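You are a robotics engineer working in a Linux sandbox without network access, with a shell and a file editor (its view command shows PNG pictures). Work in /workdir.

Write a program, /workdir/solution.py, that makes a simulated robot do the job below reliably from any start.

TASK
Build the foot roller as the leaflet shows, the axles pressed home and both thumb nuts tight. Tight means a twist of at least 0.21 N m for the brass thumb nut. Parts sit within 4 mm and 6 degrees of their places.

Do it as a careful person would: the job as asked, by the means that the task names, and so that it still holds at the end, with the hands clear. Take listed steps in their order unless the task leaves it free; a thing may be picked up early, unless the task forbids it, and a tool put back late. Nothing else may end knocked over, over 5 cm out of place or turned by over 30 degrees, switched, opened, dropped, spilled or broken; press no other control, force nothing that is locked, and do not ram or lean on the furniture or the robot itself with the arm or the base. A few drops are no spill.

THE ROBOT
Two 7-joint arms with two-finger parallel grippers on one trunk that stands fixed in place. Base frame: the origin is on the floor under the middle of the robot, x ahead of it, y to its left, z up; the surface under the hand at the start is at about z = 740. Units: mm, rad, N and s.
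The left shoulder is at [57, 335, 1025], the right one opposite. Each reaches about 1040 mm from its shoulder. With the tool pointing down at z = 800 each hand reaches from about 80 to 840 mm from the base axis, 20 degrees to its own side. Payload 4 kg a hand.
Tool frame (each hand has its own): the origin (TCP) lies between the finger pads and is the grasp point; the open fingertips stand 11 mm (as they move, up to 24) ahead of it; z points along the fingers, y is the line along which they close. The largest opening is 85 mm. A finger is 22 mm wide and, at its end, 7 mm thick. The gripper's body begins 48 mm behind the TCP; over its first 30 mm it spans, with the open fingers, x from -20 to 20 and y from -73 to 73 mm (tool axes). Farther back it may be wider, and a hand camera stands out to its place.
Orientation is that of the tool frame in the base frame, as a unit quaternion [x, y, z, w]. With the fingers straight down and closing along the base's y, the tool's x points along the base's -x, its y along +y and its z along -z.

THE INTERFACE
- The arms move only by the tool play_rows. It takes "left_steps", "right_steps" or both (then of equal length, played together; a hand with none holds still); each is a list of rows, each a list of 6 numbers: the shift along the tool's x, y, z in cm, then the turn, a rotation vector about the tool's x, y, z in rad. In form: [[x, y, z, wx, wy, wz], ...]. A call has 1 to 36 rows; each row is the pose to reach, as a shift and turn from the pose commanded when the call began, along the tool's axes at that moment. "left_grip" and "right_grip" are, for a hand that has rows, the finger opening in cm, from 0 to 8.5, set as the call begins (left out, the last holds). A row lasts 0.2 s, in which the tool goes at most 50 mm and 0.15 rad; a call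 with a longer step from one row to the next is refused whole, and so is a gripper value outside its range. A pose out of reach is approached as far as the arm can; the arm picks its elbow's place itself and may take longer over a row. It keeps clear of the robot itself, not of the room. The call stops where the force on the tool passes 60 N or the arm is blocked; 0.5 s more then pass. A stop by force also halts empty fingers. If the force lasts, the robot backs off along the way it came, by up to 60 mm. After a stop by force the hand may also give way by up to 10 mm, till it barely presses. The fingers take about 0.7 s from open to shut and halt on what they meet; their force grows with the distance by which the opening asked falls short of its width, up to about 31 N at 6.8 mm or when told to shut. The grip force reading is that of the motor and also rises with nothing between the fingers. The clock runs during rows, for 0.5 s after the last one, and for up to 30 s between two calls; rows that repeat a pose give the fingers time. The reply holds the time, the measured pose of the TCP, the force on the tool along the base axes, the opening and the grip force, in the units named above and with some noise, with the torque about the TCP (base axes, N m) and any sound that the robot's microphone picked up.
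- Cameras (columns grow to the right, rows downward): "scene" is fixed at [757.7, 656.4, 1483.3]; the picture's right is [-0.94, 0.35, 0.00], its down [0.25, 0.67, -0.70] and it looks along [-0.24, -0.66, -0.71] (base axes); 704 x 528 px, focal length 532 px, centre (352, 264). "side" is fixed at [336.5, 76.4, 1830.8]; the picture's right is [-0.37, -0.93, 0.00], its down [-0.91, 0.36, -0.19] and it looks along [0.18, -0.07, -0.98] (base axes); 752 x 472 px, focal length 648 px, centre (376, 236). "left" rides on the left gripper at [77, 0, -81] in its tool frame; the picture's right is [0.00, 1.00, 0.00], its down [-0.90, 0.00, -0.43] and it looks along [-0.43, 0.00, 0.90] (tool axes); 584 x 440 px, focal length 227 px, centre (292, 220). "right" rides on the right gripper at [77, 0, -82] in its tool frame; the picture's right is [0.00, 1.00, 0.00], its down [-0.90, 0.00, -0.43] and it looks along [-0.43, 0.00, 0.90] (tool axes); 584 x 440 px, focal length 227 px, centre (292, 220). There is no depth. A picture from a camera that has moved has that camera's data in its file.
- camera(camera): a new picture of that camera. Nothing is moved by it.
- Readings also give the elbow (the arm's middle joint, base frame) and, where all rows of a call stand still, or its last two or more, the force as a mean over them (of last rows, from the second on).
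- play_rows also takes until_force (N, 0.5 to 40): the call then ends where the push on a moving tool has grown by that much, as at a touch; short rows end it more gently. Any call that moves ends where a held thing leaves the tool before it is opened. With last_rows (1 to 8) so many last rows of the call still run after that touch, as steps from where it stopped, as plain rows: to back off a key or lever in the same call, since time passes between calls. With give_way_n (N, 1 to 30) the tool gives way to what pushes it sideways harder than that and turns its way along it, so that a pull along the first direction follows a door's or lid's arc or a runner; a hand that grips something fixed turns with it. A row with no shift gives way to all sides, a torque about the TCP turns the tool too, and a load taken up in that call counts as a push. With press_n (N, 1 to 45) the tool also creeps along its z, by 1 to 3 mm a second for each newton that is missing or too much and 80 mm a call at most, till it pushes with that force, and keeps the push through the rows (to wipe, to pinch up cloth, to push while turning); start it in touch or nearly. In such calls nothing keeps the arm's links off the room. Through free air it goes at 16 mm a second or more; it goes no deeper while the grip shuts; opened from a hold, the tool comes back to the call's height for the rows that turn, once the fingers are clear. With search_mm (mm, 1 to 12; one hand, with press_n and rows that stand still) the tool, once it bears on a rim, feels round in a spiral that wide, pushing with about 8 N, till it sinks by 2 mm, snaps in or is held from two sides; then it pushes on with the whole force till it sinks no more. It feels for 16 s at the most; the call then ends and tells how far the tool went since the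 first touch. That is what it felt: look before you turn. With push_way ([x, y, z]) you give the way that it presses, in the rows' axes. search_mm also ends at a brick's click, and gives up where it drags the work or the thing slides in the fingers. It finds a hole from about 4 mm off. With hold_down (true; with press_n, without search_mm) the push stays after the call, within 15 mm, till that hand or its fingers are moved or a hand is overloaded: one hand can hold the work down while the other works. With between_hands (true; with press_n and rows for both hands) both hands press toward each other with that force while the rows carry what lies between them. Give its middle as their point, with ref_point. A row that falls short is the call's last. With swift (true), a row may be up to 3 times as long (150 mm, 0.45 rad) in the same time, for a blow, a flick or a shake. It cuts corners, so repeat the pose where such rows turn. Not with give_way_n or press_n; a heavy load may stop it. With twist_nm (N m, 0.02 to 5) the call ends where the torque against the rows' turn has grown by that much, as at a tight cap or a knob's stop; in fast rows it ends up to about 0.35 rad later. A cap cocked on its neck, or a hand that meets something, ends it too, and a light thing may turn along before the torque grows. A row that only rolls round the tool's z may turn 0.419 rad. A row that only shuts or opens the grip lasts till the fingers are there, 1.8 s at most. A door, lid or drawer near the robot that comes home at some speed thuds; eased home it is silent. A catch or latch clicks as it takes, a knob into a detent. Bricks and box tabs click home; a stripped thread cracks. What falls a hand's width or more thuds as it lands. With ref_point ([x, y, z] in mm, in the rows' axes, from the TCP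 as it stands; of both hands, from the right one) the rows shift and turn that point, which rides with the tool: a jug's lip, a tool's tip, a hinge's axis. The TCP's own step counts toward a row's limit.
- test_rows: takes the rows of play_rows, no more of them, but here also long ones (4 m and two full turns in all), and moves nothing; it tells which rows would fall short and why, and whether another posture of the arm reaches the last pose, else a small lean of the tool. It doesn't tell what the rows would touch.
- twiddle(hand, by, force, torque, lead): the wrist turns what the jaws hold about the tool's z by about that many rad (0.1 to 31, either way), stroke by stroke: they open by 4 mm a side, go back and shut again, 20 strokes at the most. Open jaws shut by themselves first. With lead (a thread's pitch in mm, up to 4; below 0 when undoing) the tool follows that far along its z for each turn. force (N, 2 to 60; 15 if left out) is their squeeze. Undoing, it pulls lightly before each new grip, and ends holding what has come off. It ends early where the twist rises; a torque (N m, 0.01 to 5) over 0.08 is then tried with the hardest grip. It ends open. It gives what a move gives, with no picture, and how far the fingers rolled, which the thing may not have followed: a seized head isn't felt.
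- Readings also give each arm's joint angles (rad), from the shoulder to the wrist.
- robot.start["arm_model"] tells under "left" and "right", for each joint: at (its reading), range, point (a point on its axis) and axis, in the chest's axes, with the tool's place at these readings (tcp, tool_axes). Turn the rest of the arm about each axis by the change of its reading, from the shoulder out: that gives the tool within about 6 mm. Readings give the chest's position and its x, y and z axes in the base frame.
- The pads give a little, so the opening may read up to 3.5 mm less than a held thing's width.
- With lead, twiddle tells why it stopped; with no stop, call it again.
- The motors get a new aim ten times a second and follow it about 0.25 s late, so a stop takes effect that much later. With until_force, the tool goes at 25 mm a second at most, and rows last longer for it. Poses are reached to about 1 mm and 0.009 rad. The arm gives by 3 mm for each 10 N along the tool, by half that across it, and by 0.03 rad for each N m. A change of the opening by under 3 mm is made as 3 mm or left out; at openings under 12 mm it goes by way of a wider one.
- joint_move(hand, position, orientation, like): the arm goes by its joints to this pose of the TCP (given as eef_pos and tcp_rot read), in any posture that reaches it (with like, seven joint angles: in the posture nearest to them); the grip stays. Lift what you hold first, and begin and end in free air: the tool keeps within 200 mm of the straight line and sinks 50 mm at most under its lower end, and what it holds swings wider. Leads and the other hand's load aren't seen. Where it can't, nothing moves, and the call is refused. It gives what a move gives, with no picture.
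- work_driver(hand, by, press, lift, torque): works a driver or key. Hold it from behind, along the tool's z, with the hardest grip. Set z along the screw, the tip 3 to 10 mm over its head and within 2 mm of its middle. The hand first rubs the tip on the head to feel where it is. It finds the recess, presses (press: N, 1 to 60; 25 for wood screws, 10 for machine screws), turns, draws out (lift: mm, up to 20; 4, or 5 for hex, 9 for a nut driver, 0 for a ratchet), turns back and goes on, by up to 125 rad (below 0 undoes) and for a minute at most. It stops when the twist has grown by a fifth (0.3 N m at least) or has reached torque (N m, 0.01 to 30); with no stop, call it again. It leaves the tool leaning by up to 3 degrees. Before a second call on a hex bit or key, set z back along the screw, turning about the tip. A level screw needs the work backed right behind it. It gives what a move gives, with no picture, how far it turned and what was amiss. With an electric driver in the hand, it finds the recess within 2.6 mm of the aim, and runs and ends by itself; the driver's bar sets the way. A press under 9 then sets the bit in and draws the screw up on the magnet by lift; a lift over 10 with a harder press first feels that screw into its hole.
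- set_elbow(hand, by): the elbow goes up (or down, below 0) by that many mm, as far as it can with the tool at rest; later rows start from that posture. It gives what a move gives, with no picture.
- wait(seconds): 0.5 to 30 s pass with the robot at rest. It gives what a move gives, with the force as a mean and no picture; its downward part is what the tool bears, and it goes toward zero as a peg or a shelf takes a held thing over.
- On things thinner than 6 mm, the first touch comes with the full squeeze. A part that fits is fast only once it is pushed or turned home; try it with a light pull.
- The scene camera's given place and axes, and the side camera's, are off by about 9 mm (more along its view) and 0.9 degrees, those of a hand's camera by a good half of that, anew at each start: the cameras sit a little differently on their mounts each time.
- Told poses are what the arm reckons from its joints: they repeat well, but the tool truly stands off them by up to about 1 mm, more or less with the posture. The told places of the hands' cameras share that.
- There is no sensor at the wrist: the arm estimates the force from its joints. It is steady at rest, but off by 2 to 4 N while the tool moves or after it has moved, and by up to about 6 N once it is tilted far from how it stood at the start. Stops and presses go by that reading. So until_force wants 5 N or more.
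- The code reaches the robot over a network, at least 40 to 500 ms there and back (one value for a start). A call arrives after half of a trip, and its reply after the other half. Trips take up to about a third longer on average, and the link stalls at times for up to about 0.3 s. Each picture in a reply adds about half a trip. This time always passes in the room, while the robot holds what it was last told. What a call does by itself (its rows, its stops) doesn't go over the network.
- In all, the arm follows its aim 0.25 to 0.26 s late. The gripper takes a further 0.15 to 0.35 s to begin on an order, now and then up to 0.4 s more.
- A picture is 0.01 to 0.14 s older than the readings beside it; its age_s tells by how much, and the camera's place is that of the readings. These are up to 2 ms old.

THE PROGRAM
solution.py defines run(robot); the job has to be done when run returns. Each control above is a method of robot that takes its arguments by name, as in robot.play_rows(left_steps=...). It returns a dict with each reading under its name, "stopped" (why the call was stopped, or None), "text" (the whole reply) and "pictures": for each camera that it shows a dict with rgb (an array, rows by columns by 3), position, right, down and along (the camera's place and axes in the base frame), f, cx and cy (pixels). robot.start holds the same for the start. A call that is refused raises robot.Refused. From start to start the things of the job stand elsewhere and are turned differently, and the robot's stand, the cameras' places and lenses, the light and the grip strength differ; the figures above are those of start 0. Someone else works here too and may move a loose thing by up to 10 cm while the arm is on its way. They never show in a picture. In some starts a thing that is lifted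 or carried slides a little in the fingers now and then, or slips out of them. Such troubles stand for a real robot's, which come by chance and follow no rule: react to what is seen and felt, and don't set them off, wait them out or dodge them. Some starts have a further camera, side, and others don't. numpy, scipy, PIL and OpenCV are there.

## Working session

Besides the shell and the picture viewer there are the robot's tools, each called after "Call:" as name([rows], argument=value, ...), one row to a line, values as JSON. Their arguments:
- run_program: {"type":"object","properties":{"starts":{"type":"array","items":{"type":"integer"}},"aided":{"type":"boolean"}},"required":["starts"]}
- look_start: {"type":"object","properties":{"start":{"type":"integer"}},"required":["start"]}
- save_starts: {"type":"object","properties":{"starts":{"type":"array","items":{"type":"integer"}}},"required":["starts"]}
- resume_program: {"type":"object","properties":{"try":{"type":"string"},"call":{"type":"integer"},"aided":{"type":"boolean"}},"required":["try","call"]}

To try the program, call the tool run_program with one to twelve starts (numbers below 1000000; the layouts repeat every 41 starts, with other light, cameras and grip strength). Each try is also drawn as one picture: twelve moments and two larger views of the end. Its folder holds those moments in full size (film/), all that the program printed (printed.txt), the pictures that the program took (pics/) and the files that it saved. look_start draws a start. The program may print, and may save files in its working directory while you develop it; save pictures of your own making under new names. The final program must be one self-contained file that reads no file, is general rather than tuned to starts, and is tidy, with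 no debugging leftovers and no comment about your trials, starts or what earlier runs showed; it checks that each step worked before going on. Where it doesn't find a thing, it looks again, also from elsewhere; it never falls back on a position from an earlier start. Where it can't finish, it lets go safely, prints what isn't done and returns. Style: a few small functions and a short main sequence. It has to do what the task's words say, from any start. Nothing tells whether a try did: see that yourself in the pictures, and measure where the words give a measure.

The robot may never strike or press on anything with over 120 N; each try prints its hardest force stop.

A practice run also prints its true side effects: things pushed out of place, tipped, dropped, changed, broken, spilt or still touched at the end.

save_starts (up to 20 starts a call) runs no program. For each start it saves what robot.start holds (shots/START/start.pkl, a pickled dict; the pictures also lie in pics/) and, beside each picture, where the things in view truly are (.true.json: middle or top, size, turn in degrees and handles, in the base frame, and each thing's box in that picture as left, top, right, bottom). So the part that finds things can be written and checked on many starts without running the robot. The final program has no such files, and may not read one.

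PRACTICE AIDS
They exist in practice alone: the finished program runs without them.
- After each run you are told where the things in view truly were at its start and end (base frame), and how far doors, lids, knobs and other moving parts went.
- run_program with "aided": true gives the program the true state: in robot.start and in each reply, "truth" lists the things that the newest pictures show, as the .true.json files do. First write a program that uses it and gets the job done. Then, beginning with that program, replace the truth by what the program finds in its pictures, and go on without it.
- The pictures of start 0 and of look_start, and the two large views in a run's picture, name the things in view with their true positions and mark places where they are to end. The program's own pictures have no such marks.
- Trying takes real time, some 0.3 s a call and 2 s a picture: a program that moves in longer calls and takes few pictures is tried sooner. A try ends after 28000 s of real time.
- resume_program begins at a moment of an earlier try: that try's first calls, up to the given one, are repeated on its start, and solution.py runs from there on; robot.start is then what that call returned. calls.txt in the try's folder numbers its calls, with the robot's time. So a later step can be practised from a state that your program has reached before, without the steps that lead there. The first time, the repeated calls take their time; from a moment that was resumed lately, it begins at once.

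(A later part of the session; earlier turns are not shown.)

View /workdir/dev/v.jpg

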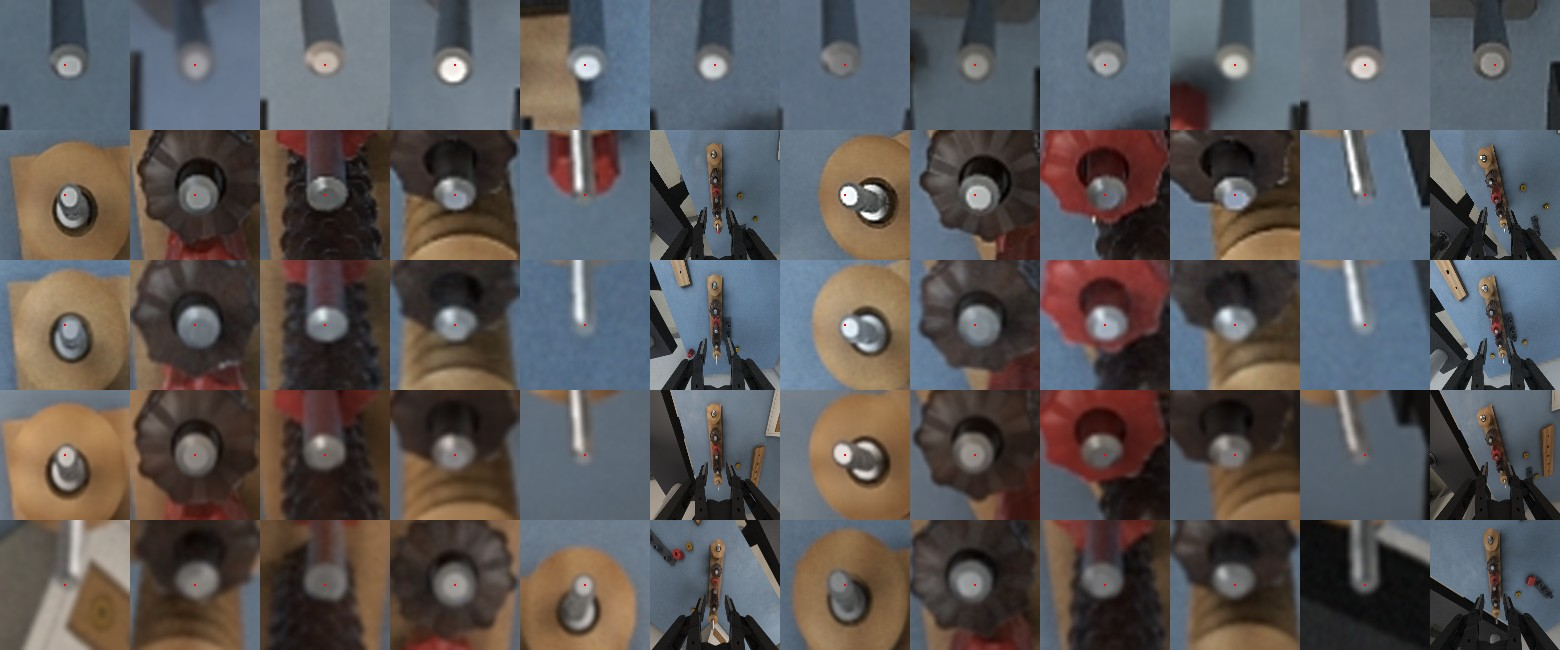

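```bash
cd /workdir && wc -l src/*.py dev/*.py && cat src/a_head.py src/b_geom.py src/c_pic.py src/d_fit.py
```

```text
   44 src/a_head.py
  139 src/b_geom.py
   72 src/c_pic.py
  100 src/d_fit.py
   85 src/e_find.py
  134 src/f_hand.py
  132 src/g_world.py
  333 src/h_job.py
   22 src/z_main.py
   63 dev/ba.py
   47 dev/base.py
   36 dev/col.py
   25 dev/e1.py
   20 dev/e2.py
   16 dev/e3.py
   14 dev/e4.py
   16 dev/e5.py
   38 dev/e6.py
   33 dev/e7.py
   44 dev/e8.py
   20 dev/grid.py
   26 dev/hooks.py
   17 dev/lay.py
    7 dev/lg.py
   26 dev/maps.py
   77 dev/mock.py
   16 dev/mont.py
   44 dev/off.py
   16 dev/show.py
   16 dev/t1.py
   27 dev/t2.py
   24 dev/t3.py
   24 dev/t4.py
   13 dev/t5.py
   16 dev/t6.py
   18 dev/t7.py
   12 dev/t8.py
   20 dev/t9.py
 1832 total
"""Builds the foot roller of the leaflet with two arms and their hand cameras.

The hands survey the table and calibrate their cameras on a wooden board. Then every part is
looked at again, picked, measured in the fingers, brought to its seat and checked there.
Lengths are in mm and angles in rad, in the base frame unless a comment says otherwise.
"""
import itertools
from dataclasses import dataclass, field, replace
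from functools import cached_property, lru_cache

import cv2
import numpy as np
from scipy.optimize import least_squares
from scipy.spatial.transform import Rotation

# ---------------------------------------------------------------- the kit and the robot

TABLE = 740.0
UP = np.array([0.0, 0.0, 1.0])
SIZE = {  # length, width, height
    "frame": (260, 64, 18), "post": (10, 10, 155), "bar": (260, 52, 16), "axle": (10, 10, 133),
    "pale": (35, 35, 54), "dark": (35, 35, 54), "red": (35, 35, 36), "nut": (27, 27, 12),
    "holder": (148, 40, 8), "socket": (18, 18, 42), "leaflet": (420, 195, 265),
}
ROLLERS = ("pale", "dark", "red")
BORE = {"pale": (5.8, 1.4), "dark": (5.8, 1.4), "red": (5.8, 1.4), "nut": (3.1, 0.5)}  # radius, chamfer
COLOUR = {"pale": "wood", "dark": "dark", "red": "red", "nut": "brass"}
PITCH, SOCKET_PITCH = 47.0, 50.0  # between the seats of the frame (-2 to 2) and of the holder
AXLE_FOOT, BAR_FOOT, POST_TOP = TABLE + 6, TABLE + 127, TABLE + 155
GRIP_HEIGHT = {"pale": 32, "dark": 32, "red": 14, "nut": 2, "bar": 2, "axle": 100}  # fingertips over the foot
TRAVEL = POST_TOP + 12            # the lowest point of a hand or its load on the way
LEANS = (0.0, 0.15, -0.15, 0.3, -0.3, 0.45, -0.45, 0.6, 0.75)
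SHOULDER = {"left": np.array([57.0, 335.0, 1025.0]), "right": np.array([57.0, -335.0, 1025.0])}
UPPER_ARM, FOREARM, WRIST_TO_TCP = 421.0, 314.5, 309.5


class Trouble(Exception):
    """A step did not go as it should."""


class Moved(Trouble):
    """A part is not as it was last seen, and the hand is still empty."""


# ---------------------------------------------------------------- geometry

def unit(angle):
    return np.array([np.cos(angle), np.sin(angle), 0.0])


def wrap(angle, period=2 * np.pi):
    return (angle + period / 2) % period - period / 2


def flat(vector):
    return float(np.hypot(vector[0], vector[1]))


def at_height(point, z):
    return np.array([point[0], point[1], z], float)


def turned(points, yaw):
    return points @ np.array([unit(yaw), unit(yaw + np.pi / 2), UP])


def circle(radius, count):
    """Points round the origin, and the way outward at each."""
    rays = np.array([unit(angle) for angle in np.arange(count) * 2 * np.pi / count])
    return radius * rays, rays


def patch(reach, cell):
    """A level square of points round the origin."""
    ticks = np.arange(-(reach // cell), reach // cell + 1) * cell
    return np.stack(np.meshgrid(ticks, ticks, [0.0], indexing="ij"), -1)[:, :, 0]


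@dataclass(eq=False)
class Thing:
    """A box or an upright cylinder, and the parts that ride on it, placed along its own axes."""
    kind: str
    at: np.ndarray                # the middle of its foot
    yaw: float = 0.0
    size: tuple = None
    parts: list = field(default_factory=list)

    def __post_init__(self):
        self.at, self.size = np.array(self.at, float), self.size or SIZE[self.kind]

    @property
    def top(self):
        return self.at[2] + self.size[2]

    @property
    def is_round(self):
        return self.size[0] == self.size[1]

    def place(self, along, across=0.0, up=0.0):
        return self.at + turned(np.array([along, across, up]), self.yaw)

    def pieces(self):
        return [self] + [Thing(part.kind, self.place(*part.at), self.yaw, part.size) for part in self.parts]

    def distance(self, points):
        """Signed distance of the points from its outline, seen from above."""
        if self.is_round:
            return np.hypot(points[..., 0] - self.at[0], points[..., 1] - self.at[1]) - self.size[0] / 2
        beyond = np.abs(turned(points - self.at, -self.yaw)[..., :2]) - np.array(self.size[:2]) / 2
        return np.linalg.norm(np.maximum(beyond, 0), axis=-1) + np.minimum(beyond.max(-1), 0)

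    def corners(self):
        foot = circle(0.5, 12)[0] if self.is_round else np.array([[x, y, 0] for x in (-.5, .5) for y in (-.5, .5)])
        return self.at + turned(np.r_[foot, foot + UP] * self.size, self.yaw)


def tool_axes(heading, lean):
    """Fingers down with the camera side toward heading; lean tips the fingers that way too."""
    ahead = unit(heading)
    x, z = np.cos(lean) * ahead + np.sin(lean) * UP, np.sin(lean) * ahead - np.cos(lean) * UP
    return np.array([x, [ahead[1], -ahead[0], 0.0], z]).T


def bearing(side, point):
    return float(np.arctan2(point[1] - SHOULDER[side][1], point[0] - SHOULDER[side][0]))


def reaches(side, point, heading, lean):
    """Whether the arm, elbow up, holds this pose well inside the ranges of its joints."""
    _, y, z = tool_axes(heading, lean).T
    wrist = point - WRIST_TO_TCP * z
    span = np.linalg.norm(wrist - SHOULDER[side])
    if not 270 < span < UPPER_ARM + FOREARM - 14 or wrist[0] < 150:
        return False
    outward = bearing(side, wrist)
    slope = np.arcsin((wrist[2] - SHOULDER[side][2]) / span)
    slope -= np.arccos((span ** 2 + FOREARM ** 2 - UPPER_ARM ** 2) / (2 * span * FOREARM))
    forearm = np.cos(slope) * unit(outward) + np.sin(slope) * UP
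    bend = np.arccos(forearm @ z)
    hinge = np.cross(forearm, z) / max(np.sin(bend), 1e-6)
    return bool(0.15 < bend < 1.93 and hinge @ unit(outward + np.pi / 2) > 0.3
                and -y @ hinge > np.cos(2.6 if bend > 0.35 else 1.9) and abs(heading - outward) < 2.7)


def fingertip(opening):
    """How far the fingertips stand ahead of the TCP."""
    return np.sqrt(57.2 ** 2 - (opening / 2 - 6) ** 2) - 33.0


def gripper_boxes(opening):
    """The hand as boxes in its tool frame, each given by its x, y and z ranges."""
    half, tip = opening / 2, fingertip(opening)
    wide = max(68, half + 33)
    boxes = [((-20, 20), (-wide, wide), (-105, -50)), ((-36, 36), (-36, 36), (-260, -105)),
             ((-56, -29), (-15, 15), (-124, -85)), ((64, 102), (-15, 15), (-122, -84)),
             ((36, 70), (-6, 6), (-128, -105)), ((36, 85), (-47, 47), (-176, -134))]
    for s in (-1, 1):
        boxes += [((-11, 11), (s * half, s * (half + 7)), (tip - 6, tip)),
                  ((-11, 11), (s * half, s * (half + 14)), (tip - 39, tip - 6)),
                  ((-16, 16), (s * half, s * min(half + 42, 76)), (-50, tip - 39))]
    return boxes


@lru_cache(maxsize=None)
def gripper_points(opening):
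    """Points on the surface of the hand, in its tool frame."""
    points = []
    for box in gripper_boxes(opening):
        ticks = [np.linspace(a, b, int(abs(b - a) / 8) + 2) for a, b in box]
        grid = np.stack(np.meshgrid(*ticks, indexing="ij"), -1)
        inner = np.zeros(grid.shape[:3], bool)
        inner[1:-1, 1:-1, 1:-1] = True
        points.append(grid[~inner])
    return np.concatenate(points)


def foot_in_hand(kind, lean):
    """Where the foot of an upright part lies in the tool frame when it is gripped at this lean."""
    aside, up = np.clip(14 * np.sin(lean), -9, 9), tool_axes(0, lean).T @ UP
    below = GRIP_HEIGHT[kind] + (11 - abs(aside)) * abs(np.sin(lean))
    return np.array([-aside, 0, fingertip(SIZE[kind][1])]) - below * up


# ---------------------------------------------------------------- pictures

class Picture:
    """A hand camera's picture. mount is that camera's own correction (mm, mrad), shared by all
    its pictures, so that a later calibration also mends the earlier ones."""

    def __init__(self, shot, mount, tcp, axes, opening):
        self.rgb = np.asarray(shot["rgb"], np.float32)
        self.focal, self.middle = shot["f"], np.array([shot["cx"], shot["cy"]]) - 0.5
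        self.told_origin = np.asarray(shot["position"], float)
        self.told_axes = Rotation.from_matrix(np.array([shot["right"], shot["down"], shot["along"]]).T).as_matrix()
        self.mount, self.tcp, self.axes, self.opening = mount, tcp, axes, opening

    def camera(self):
        turn = cv2.Rodrigues(self.mount[3:] / 1000)[0]
        return self.told_origin + self.told_axes @ self.mount[:3], self.told_axes @ turn

    def project(self, points):
        origin, axes = self.camera()
        local = (np.asarray(points) - origin) @ axes
        return self.middle + self.focal * local[..., :2] / np.maximum(local[..., 2:], 5)

    def sample(self, image, points):
        pixels = np.atleast_2d(self.project(points)).astype(np.float32)
        return cv2.remap(image, pixels[..., 0], pixels[..., 1], cv2.INTER_LINEAR)

    def view(self, blockers=()):
        """1 where neither the hand's own fingers nor these things block the view."""
        mask = np.ones(self.rgb.shape[:2], np.float32)
        fingers = [self.tcp + np.array(list(itertools.product(*box))) @ self.axes.T
                   for box in gripper_boxes(self.opening) if max(box[2]) > -60]
        for corners in fingers + [thing.corners() for thing in blockers]:
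            cv2.fillConvexPoly(mask, cv2.convexHull(self.project(corners).astype(np.int32)), 0)
        return cv2.erode(mask, np.ones((7, 7), np.uint8))

    @cached_property
    def tints(self):
        """Log ratios red/blue and red/green and log brightness, all against the blue table top."""
        logs = np.log(cv2.GaussianBlur(self.rgb, (0, 0), 1.0) + 4)
        lit = logs[logs[..., 2] > np.percentile(logs[..., 2], 40)]
        warmth = lit[:, 0] - lit[:, 2]
        logs = logs - np.median(lit[warmth <= np.percentile(warmth, 20)], axis=0)
        return logs[..., 0] - logs[..., 2], logs[..., 0] - logs[..., 1], logs.mean(-1)

    def mask(self, stuff):
        """1 where the picture has the colour of this stuff, bores and highlights in it included."""
        warm, red, light = self.tints
        brass = (warm > 0.55) & ((red < 0.33 * warm) | ((warm - red > 0.76) & (red < 0.45 * warm)))
        mask = {
            "table": lambda: (warm < 0.14) & (light > -0.6),
            "wood": lambda: (warm > 0.62) & (red < 0.54 * warm) & (light > -1.1) & ~brass,
            "red": lambda: (warm > 0.55) & (red > 0.68 * warm),
            "dark": lambda: (warm < 0.9) & (red < 0.52) & ((light < -1.1) | (red > np.maximum(0.53 * warm, 0.15)) & (light < -0.1)),
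            "brass": lambda: brass,
            "grey": lambda: (warm > 0.08) & (warm < 0.33) & (light < -0.3),
        }[stuff]().astype(np.uint8)
        if stuff != "table":
            rims = cv2.findContours(mask, cv2.RETR_LIST, cv2.CHAIN_APPROX_SIMPLE)[0]
            for rim in rims:
                if 0 < cv2.contourArea(rim, oriented=True) < 900:
                    cv2.fillPoly(mask, [rim], 1)
        return mask.astype(np.float32)

    def edges(self, kind):
        """An image that falls by about 1 across the outline of this kind of thing."""
        smooth = cv2.GaussianBlur(self.rgb, (0, 0), 0.7)
        if kind == "holder":
            return -np.log(smooth[..., 2] + 4)
        wood = smooth[..., 0][self.mask("wood") > 0]
        return (smooth[..., 0] / (np.percentile(wood, 70) if wood.size else 180.0)) ** 2


# ---------------------------------------------------------------- exact places from edges

@lru_cache(maxsize=None)
def outline(kind):
    """Points on the edges of a thing's top face, and at each the way off that face."""
    length, width, height = SIZE[kind]
    points, ways = [], []
    for s in (-1, 1):
        for t in np.linspace(-1, 1, 28):
            points.append([t * (length / 2 - 7), s * width / 2, 0])
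            ways.append([0, s, 0])
        for t in np.linspace(-1, 1, 10):
            points.append([s * length / 2, t * (width / 2 - 7), 0])
            ways.append([s, 0, 0])
    for seat in {"bar": range(-2, 3), "frame": range(-1, 2), "holder": []}[kind]:
        rim, rays = circle(3.5 if abs(seat) == 2 else 5.6, 12)
        points += list(rim + [seat * PITCH, 0, 0])
        ways += list(-rays)
    return np.array(points) + height * UP, np.array(ways, float)


def seen_outline(thing, picture):
    """The outline where the thing now is. The holder shows its foot on the side toward the camera."""
    points, ways = (turned(part, thing.yaw) for part in outline(thing.kind))
    points = points + thing.at
    if thing.kind == "holder":
        points[((picture.told_origin - points) * ways).sum(1) > 0, 2] = TABLE
    return points, ways


def trace(picture, image, view, points, ways, reach):
    """Looks across each edge point for the sharpest fall of image.
    Returns the pixels found, the directions searched, which points are in view and which show a fall."""
    pixels = picture.project(points)
    ahead = picture.project(points + 0.2 * ways) - pixels
    along = picture.project(points + 0.2 * np.cross(ways, UP)) - pixels
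    across = along[:, ::-1] * [-1, 1]
    across *= (np.sign((across * ahead).sum(1)) / (np.linalg.norm(across, axis=1) + 1e-9))[:, None]
    steps = np.arange(-reach - 1, reach + 1.01, 0.5)
    lines = (pixels[:, None] + steps[:, None] * across[:, None]).astype(np.float32)
    seen = cv2.remap(view, lines[..., 0], lines[..., 1], cv2.INTER_LINEAR).min(1) > 0.99
    profile = cv2.remap(image, lines[..., 0], lines[..., 1], cv2.INTER_CUBIC, borderMode=cv2.BORDER_REPLICATE)
    fall = profile[:, :-2] - profile[:, 2:]
    best, each = np.clip(fall.argmax(1), 1, fall.shape[1] - 2), np.arange(len(points))
    before, peak, after = (fall[each, best + k] for k in (-1, 0, 1))
    offset = steps[best + 1] + 0.25 * np.clip((after - before) / np.maximum(2 * peak - before - after, 1e-6), -1, 1)
    return pixels + offset[:, None] * across, across, seen, seen & (peak > 0.05) & (peak >= np.maximum(before, after))


def fit(thing, pictures, blockers=(), reaches=(6, 3, 2), mount=None):
    """Moves the thing, and the camera's mount if given, till its outline lies on the edges in the
    pictures. Returns how many points of the outline then match and how many are in view."""
    images = [(picture, picture.edges(thing.kind), picture.view(blockers)) for picture in pictures]
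    start = np.r_[thing.at[:2], thing.yaw * 100, [] if mount is None else mount]

    def misfits(values, found):
        thing.at, thing.yaw = at_height(values, thing.at[2]), values[2] / 100
        if mount is not None:
            mount[:] = values[3:]
        return np.concatenate([((picture.project(seen_outline(thing, picture)[0]) - pixels) * across).sum(1)[good]
                               for picture, (pixels, across, _, good) in zip(pictures, found)])

    values = start
    for reach in reaches:
        found = [trace(*image, *seen_outline(thing, image[0]), reach) for image in images]
        values = least_squares(lambda v: np.r_[misfits(v, found), (v - start) / 15], values,
                               loss="cauchy", f_scale=reach / 4, max_nfev=12, diff_step=1e-6).x
        errors = misfits(values, found)
    return int((np.abs(errors) < 0.8).sum()), int(sum(seen.sum() for _, _, seen, _ in found))


def refit(thing, picture, blockers):
    """Finds a board or the holder again near where it was. Tells whether its edges are there."""
    for reaches in ((4, 2, 2), (16, 10, 5, 3, 2)):
        trial = replace(thing)
        matched, seen = fit(trial, [picture], blockers, reaches)
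        if matched >= max(16, 0.55 * seen):
            thing.at, thing.yaw = trial.at, trial.yaw
            return True
    return False


def fit_bore(thing, picture, reach=9.0):
    """Centres an upright roller or nut on its dark bore. Tells whether there is such a one near."""
    (radius, chamfer), cell = BORE[thing.kind], 0.2
    spots = patch(reach + radius + 7, cell) + at_height(thing.at, thing.top - chamfer)
    shade = np.log(picture.sample(picture.rgb[..., 0], spots) + 15)
    away = np.linalg.norm(patch(radius + 2.5, cell), axis=-1)
    inner, outer = (away > radius - 2.5) & (away < radius), (away >= radius) & (away < radius + 2.5)
    score = cv2.filter2D(shade, -1, (outer / outer.sum() - inner / inner.sum()).astype(np.float32))
    score[thing.distance(spots) + thing.size[0] / 2 > reach] = -1
    middle = spots[np.unravel_index(score.argmax(), score.shape)]
    face = middle + circle(radius + 4, 16)[0]
    colour = picture.sample(picture.mask(COLOUR[thing.kind]), face).mean()
    found = score.max() > 0.2 and colour > 0.4
    if found:
        thing.at = at_height(middle, thing.at[2])
    return found
```

```bash
cd /workdir && cat src/e_find.py src/f_hand.py
```

```text
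# ---------------------------------------------------------------- finding things on the table

CELL = 3.0
GRID = np.stack(np.meshgrid(np.arange(150, 1100, CELL), np.arange(-780, 780, CELL), [0.0], indexing="ij"), -1)[:, :, 0]


def cell_of(point):
    return tuple(np.clip(np.round((point[:2] - GRID[0, 0, :2]) / CELL).astype(int), 0, np.array(GRID.shape[:2]) - 1))


def table_map(pictures, stuff, heights, blockers=()):
    """For each spot of the table, how surely this stuff is over it at all these heights (0 to 1).
    Near views count most."""
    total, weights = 0.0, 1e-3
    planes = [GRID + (TABLE + height) * UP for height in heights]
    for picture in pictures:
        layers = np.dstack([picture.mask(stuff), picture.view(blockers)])
        share, weight = np.min([picture.sample(layers, plane) for plane in planes], axis=0).transpose(2, 0, 1)
        weight = weight * (400 ** 2 / ((planes[0] - picture.told_origin) ** 2).sum(-1)) ** 2
        total, weights = total + weight * share, weights + weight
    return (total / weights).astype(np.float32)


def find_shape(evidence, shape, yaws, rim=7.0):
    """The best place for this shape: evidence inside it and none right around it."""
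    points, best = patch(flat(shape.size) / 2 + rim, CELL), (-9.0, None)
    for yaw in yaws:
        distance = Thing(shape.kind, np.zeros(3), yaw, shape.size).distance(points)
        inside, around = distance < -1.5, (distance >= 0) & (distance < rim)
        if shape.kind == "leaflet":
            around &= turned(points, -yaw)[..., 1] < 0
        score = cv2.filter2D(evidence, -1, (inside / inside.sum() - around / around.sum()).astype(np.float32))
        if score.max() > best[0]:
            at = at_height(GRID[np.unravel_index(score.argmax(), score.shape)], TABLE)
            best = float(score.max()), Thing(shape.kind, at, yaw, shape.size)
    return best


def find_all(evidence, shape, least, most=6):
    """All places where this shape scores at least so much, with their scores, the best first."""
    evidence, found = evidence.copy(), []
    for _ in range(most):
        score, thing = find_shape(evidence, shape, [0.0] if shape.is_round else np.arange(0, np.pi, 0.045))
        if score < least:
            break
        evidence[thing.distance(GRID) < 7] = 0
        found.append((score, thing))
    return found


def find_table(pictures):
    """How far inside the table's outline each spot is; below 0 outside."""
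    bare = cv2.morphologyEx((table_map(pictures, "table", [0]) > 0.5).astype(np.uint8), cv2.MORPH_OPEN, np.ones((5, 5)))
    rims = cv2.findContours(bare, cv2.RETR_EXTERNAL, cv2.CHAIN_APPROX_SIMPLE)[0]
    top = cv2.fillConvexPoly(np.zeros_like(bare), cv2.convexHull(max(rims, key=cv2.contourArea)), 1)
    return CELL * (cv2.distanceTransform(top, cv2.DIST_L2, 5) - cv2.distanceTransform(1 - top, cv2.DIST_L2, 5))


def find_leaflet(pictures):
    """The leaflet, as steps that rise from its lower edge. That edge has bare table before and beside it."""
    length, depth, height = SIZE["leaflet"]
    hidden = 1 - np.max([table_map([picture], "table", [0]) for picture in pictures], axis=0)
    score, strip = find_shape(hidden, Thing("leaflet", np.zeros(3), 0, (length, 70, 0)),
                              np.arange(-0.9, 0.9, 0.04) - np.pi / 2, rim=15)
    steps = [Thing("leaflet", [0, 12 * k, 0], size=(length, depth - 24 * k, height * (k + 1) / 6)) for k in range(6)]
    return [Thing("leaflet", strip.place(0, depth / 2 - 35), strip.yaw, (length, depth, 5), steps)] * (score > 0.6)


def find_boards(pictures, kinds, blockers=()):
    """The frame and the bar. They differ in width and holes, so their edges tell which is which."""
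    evidence = table_map(pictures, "wood", [17], blockers)
    spots = [spot for _, spot in find_all(evidence, Thing("frame", np.zeros(3)), 0.3, len(kinds))]

    def tried(spot, kind):
        nearest = sorted(pictures, key=lambda picture: flat(picture.told_origin - spot.at))[:4]
        boards = [Thing(kind, spot.at, spot.yaw) for _ in nearest]
        return max(((fit(board, [picture], blockers, (10, 5, 3, 2))[0], board)
                    for board, picture in zip(boards, nearest)), key=lambda pair: pair[0])

    fits = {(spot, kind): tried(spot, kind) for spot in spots for kind in kinds}
    choices = [[fits[pair] for pair in zip(spots, order)] for order in itertools.permutations(kinds)]
    best = max(choices, key=lambda choice: sum(matched for matched, _ in choice))
    return [board for matched, board in best if matched > 30]


# ---------------------------------------------------------------- the hands

@dataclass
class Load:
    """The part in a hand: its foot in the tool frame and its yaw against the hand's heading."""
    kind: str
    foot: np.ndarray
    yaw: float = 0.0
    sound: bool = True            # False once it has shifted in the fingers


class Hand:
    """One arm with its gripper and camera. A pose is a point, a heading and a lean."""

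    def __init__(self, robot, side, readings):
        self.robot, self.side, self.readings = robot, side, readings
        self.mount, self.load, self.parked, self.heard = np.zeros(6), None, False, ""

    def call(self, control, **arguments):
        reply = getattr(self.robot, control)(**arguments)
        self.readings.update(reply)
        self.heard += str(reply.get("heard") or "")
        return reply

    def read(self, name):
        return np.array(self.readings[f"{self.side}_{name}"], float)

    @property
    def point(self):
        return self.read("eef_pos")

    @property
    def axes(self):
        return Rotation.from_quat(self.read("tcp_rot")).as_matrix()

    @property
    def opening(self):
        return float(self.read("opening"))

    @property
    def heading(self):
        """Unwound by the last joint, which is at zero with the camera facing away from the shoulder."""
        roll = self.read("joint angles")[6] * (-1 if self.side == "left" else 1)
        rough = bearing(self.side, self.point) + roll
        return rough + wrap(np.arctan2(self.axes[0, 1], -self.axes[1, 1]) - rough)

    @property
    def lean(self):
        return float(np.arctan2(self.axes[2, 0], -self.axes[2, 2]))

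    @property
    def held(self):
        """The load, where it now is."""
        return Thing(self.load.kind, self.point + self.axes @ self.load.foot, self.heading + self.load.yaw)

    def play(self, rows, grip=None, **options):
        if grip is not None:
            options[f"{self.side}_grip"] = grip / 10
        self.parked = False
        reply = self.call("play_rows", **{f"{self.side}_steps": [list(map(float, row)) for row in rows]}, **options)
        if self.load and self.opening < SIZE[self.load.kind][1] * 0.6:
            kind, self.load = self.load.kind, None
            raise Trouble(f"the {kind} slipped out of the {self.side} hand")
        return reply

    def glide(self, point, heading, lean, step, rest, **options):
        """A straight move in rows of this length, turning on the way. Tells why it was stopped, if so."""
        start, axes, angles = self.point, self.axes, np.array([self.heading, self.lean])
        turn = np.array([angles[0] if heading is None else heading, angles[1] if lean is None else lean]) - angles
        count = int(max(flat(turn) * 320 / step, np.linalg.norm(point - start) / step)) + 1
        if count > 33 or flat(turn) > 2.8:
            return (self.glide((start + point) / 2, *(angles + turn / 2), step, 0, **options)
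                    or self.glide(point, *(angles + turn), step, rest, **options))
        rows = [[*(axes.T @ (point - start) * part / 10),
                 *Rotation.from_matrix(axes.T @ tool_axes(*(angles + turn * part))).as_rotvec()]
                for part in np.arange(1, count + 1) / count]
        return self.play(rows + rows[-1:] * rest, **options)["stopped"]

    def move(self, point, heading=None, lean=None, step=44.0, rest=1, **options):
        """A move through free air, which has to arrive."""
        for _ in range(3):
            stopped = self.glide(point, heading, lean, step, rest, **options)
            if stopped:
                raise Trouble(f"the {self.side} hand was {stopped}")
            if np.linalg.norm(self.point - point) < (2.0 if rest else 6.0):
                return
        if np.linalg.norm(self.point - point) > 6:
            raise Trouble(f"the {self.side} hand does not get to {point.round()}")

    def feel(self, point, heading=None, lean=None, step=5.0, force=8):
        """A slow move that ends at a touch. Tells whether there was one."""
        return bool(self.glide(point, heading, lean, step, 1, until_force=force))

    def press(self, force, seconds=1.6, **options):
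        down = [float(part) for part in self.axes.T @ -UP]
        return self.play([[0] * 6] * round(seconds / 0.2), press_n=force, push_way=down, **options)

    def grip(self, opening):
        self.play([[0] * 6], grip=opening)
        return self.opening

    def let_go(self):
        width, self.load = self.opening, None
        self.grip(min(width + 12, 85))

    def rise(self):
        """Straight up, till hand and load are over everything on the table."""
        lowest = self.held.at[2] if self.load else self.point[2] - 27
        if lowest < TRAVEL - 3:
            self.move(self.point + (TRAVEL - lowest) * UP, rest=0)

    def raise_elbow(self):
        """Keeps the elbow over the line to the wrist, away from the walls and the other arm."""
        aside = unit(bearing(self.side, self.point - WRIST_TO_TCP * self.axes[:, 2]) + np.pi / 2)
        if abs((self.read("elbow") - SHOULDER[self.side]) @ aside) > 110:
            self.call("set_elbow", hand=self.side, by=200)

    def look(self):
        shot = self.call("camera", camera=self.side)["pictures"][self.side]
        return Picture(shot, self.mount, self.point, self.axes, self.opening)

    def stand(self, radius, outward, z):
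        """The point at this distance from the shoulder, turned outward to the hand's own side."""
        angle = outward if self.side == "left" else -outward
        return at_height(SHOULDER[self.side] + radius * unit(angle), z), angle

    def park(self):
        if not self.parked:
            self.rise()
            self.move(*self.stand(210, 0.0, 1080), 0.0, rest=0)
            self.raise_elbow()
            self.parked = True
```

```bash
cd /workdir && cat src/g_world.py
```

```text
# ---------------------------------------------------------------- what stands where, and room for a hand

@dataclass
class Stance:
    """How a hand stands to take or leave a part. The part is let go by `fall` above its place."""
    cost: float
    heading: float
    lean: float
    fall: float = 0.0


def lifts(points, pieces, margins):
    """How far these points must be raised to pass the pieces, for each margin to the side."""
    needed = np.zeros(len(margins))
    for piece in pieces:
        low = points[points[:, 2] < piece.top + 3]
        distance = piece.distance(low)
        needed = np.maximum(needed, [(piece.top + 3 - low[distance < margin, 2]).max(initial=0) for margin in margins])
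    return needed


class World:
    """What is known to be on the table."""

    def __init__(self):
        self.things, self.inside = [], None

    def one(self, kind):
        for thing in self.things:
            if thing.kind == kind:
                return thing
        raise Trouble(f"the {kind} is not in sight")

    def pieces(self, kinds=SIZE):
        return [piece for thing in self.things if thing.kind in kinds for piece in thing.pieces()]

    def loose(self, kind):
        return [piece for piece in self.pieces({kind, "holder"}) if piece.kind == kind]

    def others(self, thing):
        return [piece for piece in self.pieces() if piece.kind != thing.kind or np.linalg.norm(piece.at - thing.at) > 5]

    def forget(self, gone):
        self.things = [thing for thing in self.things if thing is not gone]
        for holder in (thing for thing in self.things if thing.kind == "holder"):
            holder.parts = [part for part in holder.parts
                            if part.kind != gone.kind or flat(holder.place(*part.at) - gone.at) > 20]

    def read_large_things(self, pictures):
        """The table, the leaflet, the boards and the holder. Known ones keep what rides on them."""
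        if self.inside is None:
            self.inside, self.things = find_table(pictures), find_leaflet(pictures)
        leaflet, known = self.pieces({"leaflet"}), {thing.kind: thing for thing in self.things}
        kinds = ["frame"] if self.count("bar") else ["frame", "bar"]
        found = find_boards(pictures, kinds, leaflet)
        evidence = table_map(pictures, "grey", [6], leaflet + found) * (self.inside > 0)
        found += [holder for _, holder in find_all(evidence, Thing("holder", np.zeros(3)), 0.35, 1)]
        for thing in found:
            old = known.get(thing.kind)
            if old:
                old.at, old.yaw = thing.at, old.yaw + wrap(thing.yaw - old.yaw, np.pi)
                continue
            if thing.kind == "frame":
                thing.parts = [Thing("post", [seat * PITCH, 0, 0]) for seat in (-2, 2)]
            if thing.kind == "holder":
                thing.parts = [Thing(kind, [seat * SOCKET_PITCH, 0, up]) for seat in (-1, 0, 1)
                               for kind, up in (("socket", 0), ("axle", AXLE_FOOT - TABLE))]
            self.things.append(thing)

    def read_small_things(self, pictures, near=None):
        """Forgets the rollers and nuts in whose place bare table shows, and adds new ones."""
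        for picture in pictures:
            bare = picture.mask("table") * picture.view()
            self.things = [thing for thing in self.things if thing.kind not in COLOUR or picture.sample(
                bare, thing.place(0, up=thing.size[2] / 2) + circle(6, 8)[0]).mean() < 0.8]
        area = (self.inside > 0) & (True if near is None else np.linalg.norm((GRID - near)[..., :2], axis=-1) < 170)
        large, found = self.pieces({"leaflet", "frame", "bar", "holder"}), []
        for kind, colour in COLOUR.items():
            heights = [2, SIZE[kind][2] / 2, SIZE[kind][2] - 2]
            found += find_all(table_map(pictures, colour, heights, large) * area, Thing(kind, np.zeros(3)), 0.45)
        for score, thing in sorted(found, key=lambda pair: -pair[0]):
            if all(other.distance(thing.at) > 9 for other in self.things):
                nearest = sorted(pictures, key=lambda picture: flat(picture.told_origin - thing.at))[:3]
                if any(fit_bore(thing, picture) for picture in nearest) or (near is None and score > 0.6):
                    self.things.append(thing)

    def count(self, kind, seat=None):
        """How many parts of this kind are on the frame, or on one of its seats."""
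        return sum(part.kind == kind and seat in (None, round(part.at[0] / PITCH))
                   for thing in self.things if thing.kind == "frame" for part in thing.parts)

    def seat(self, kind, seat):
        """The next part of this kind, as it is to sit on that seat of the frame."""
        frame = self.one("frame")
        z = {"axle": AXLE_FOOT, "bar": BAR_FOOT, "nut": BAR_FOOT + SIZE["bar"][2]}.get(
            kind, frame.top + self.count(kind, seat) * SIZE[kind][2])
        return Thing(kind, at_height(frame.place(seat * PITCH), z), frame.yaw)

    def stance(self, side, part, lean, most_fall=0.0, headings=None):
        """The best way for this hand to hold the part where it is, and to come and go straight up."""
        outward, foot, best = bearing(side, part.at), foot_in_hand(part.kind, lean), None
        if headings is None:
            headings = (outward + np.arange(-10, 11) * np.pi / 12 if part.is_round
                        else outward + wrap(part.yaw - outward, np.pi) + np.pi * np.arange(-1, 2))
        pieces = [piece for piece in self.others(part) if piece.distance(part.at) < 280]
        idle_hand = np.array([290, -SHOULDER[side][1], 0])
        for heading in headings:
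            axes = tool_axes(heading, lean)
            tcp = part.at - axes @ foot
            camera, wrist = tcp + axes @ [105, 0, -85], tcp - WRIST_TO_TCP * axes[:, 2]
            if (not all(reaches(side, tcp + up * UP, heading, lean) for up in (0, TRAVEL - part.at[2]))
                    or min(flat(point - idle_hand) for point in (tcp, camera, wrist)) < 155):
                continue
            cost = 2 * lean ** 2 + 0.06 * abs(heading - outward) + max(0, 20 - self.inside[cell_of(camera)]) / 60
            points = tcp + gripper_points(part.size[1] + 14) @ axes.T
            if points[:, 2].min() < TABLE + 0.5 or (best and cost > best.cost):
                continue
            for fall, squeeze in zip(lifts(points, pieces, (14, 8, 4)), (0, 0.25, 1)):
                total = cost + squeeze + fall / 150
                if fall <= most_fall and (not best or total < best.cost):
                    best = Stance(total, heading, lean, fall)
        return best

    def free_spots(self, part):
        """The part on free spots of the table, those between the two hands first."""
        spots = GRID[::8, ::8][self.inside[::8, ::8] > 70] + TABLE * UP
        body = turned(patch(part.size[0] / 2, 8).reshape(-1, 3) * [1, part.size[1] / part.size[0], 0], part.yaw)
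        for piece in self.pieces():
            spots = spots[piece.distance(spots[:, None] + body).min(1) > 30]
        return [replace(part, at=spot) for spot in sorted(spots, key=lambda spot: flat(spot - [480, 0, 0]))]
```

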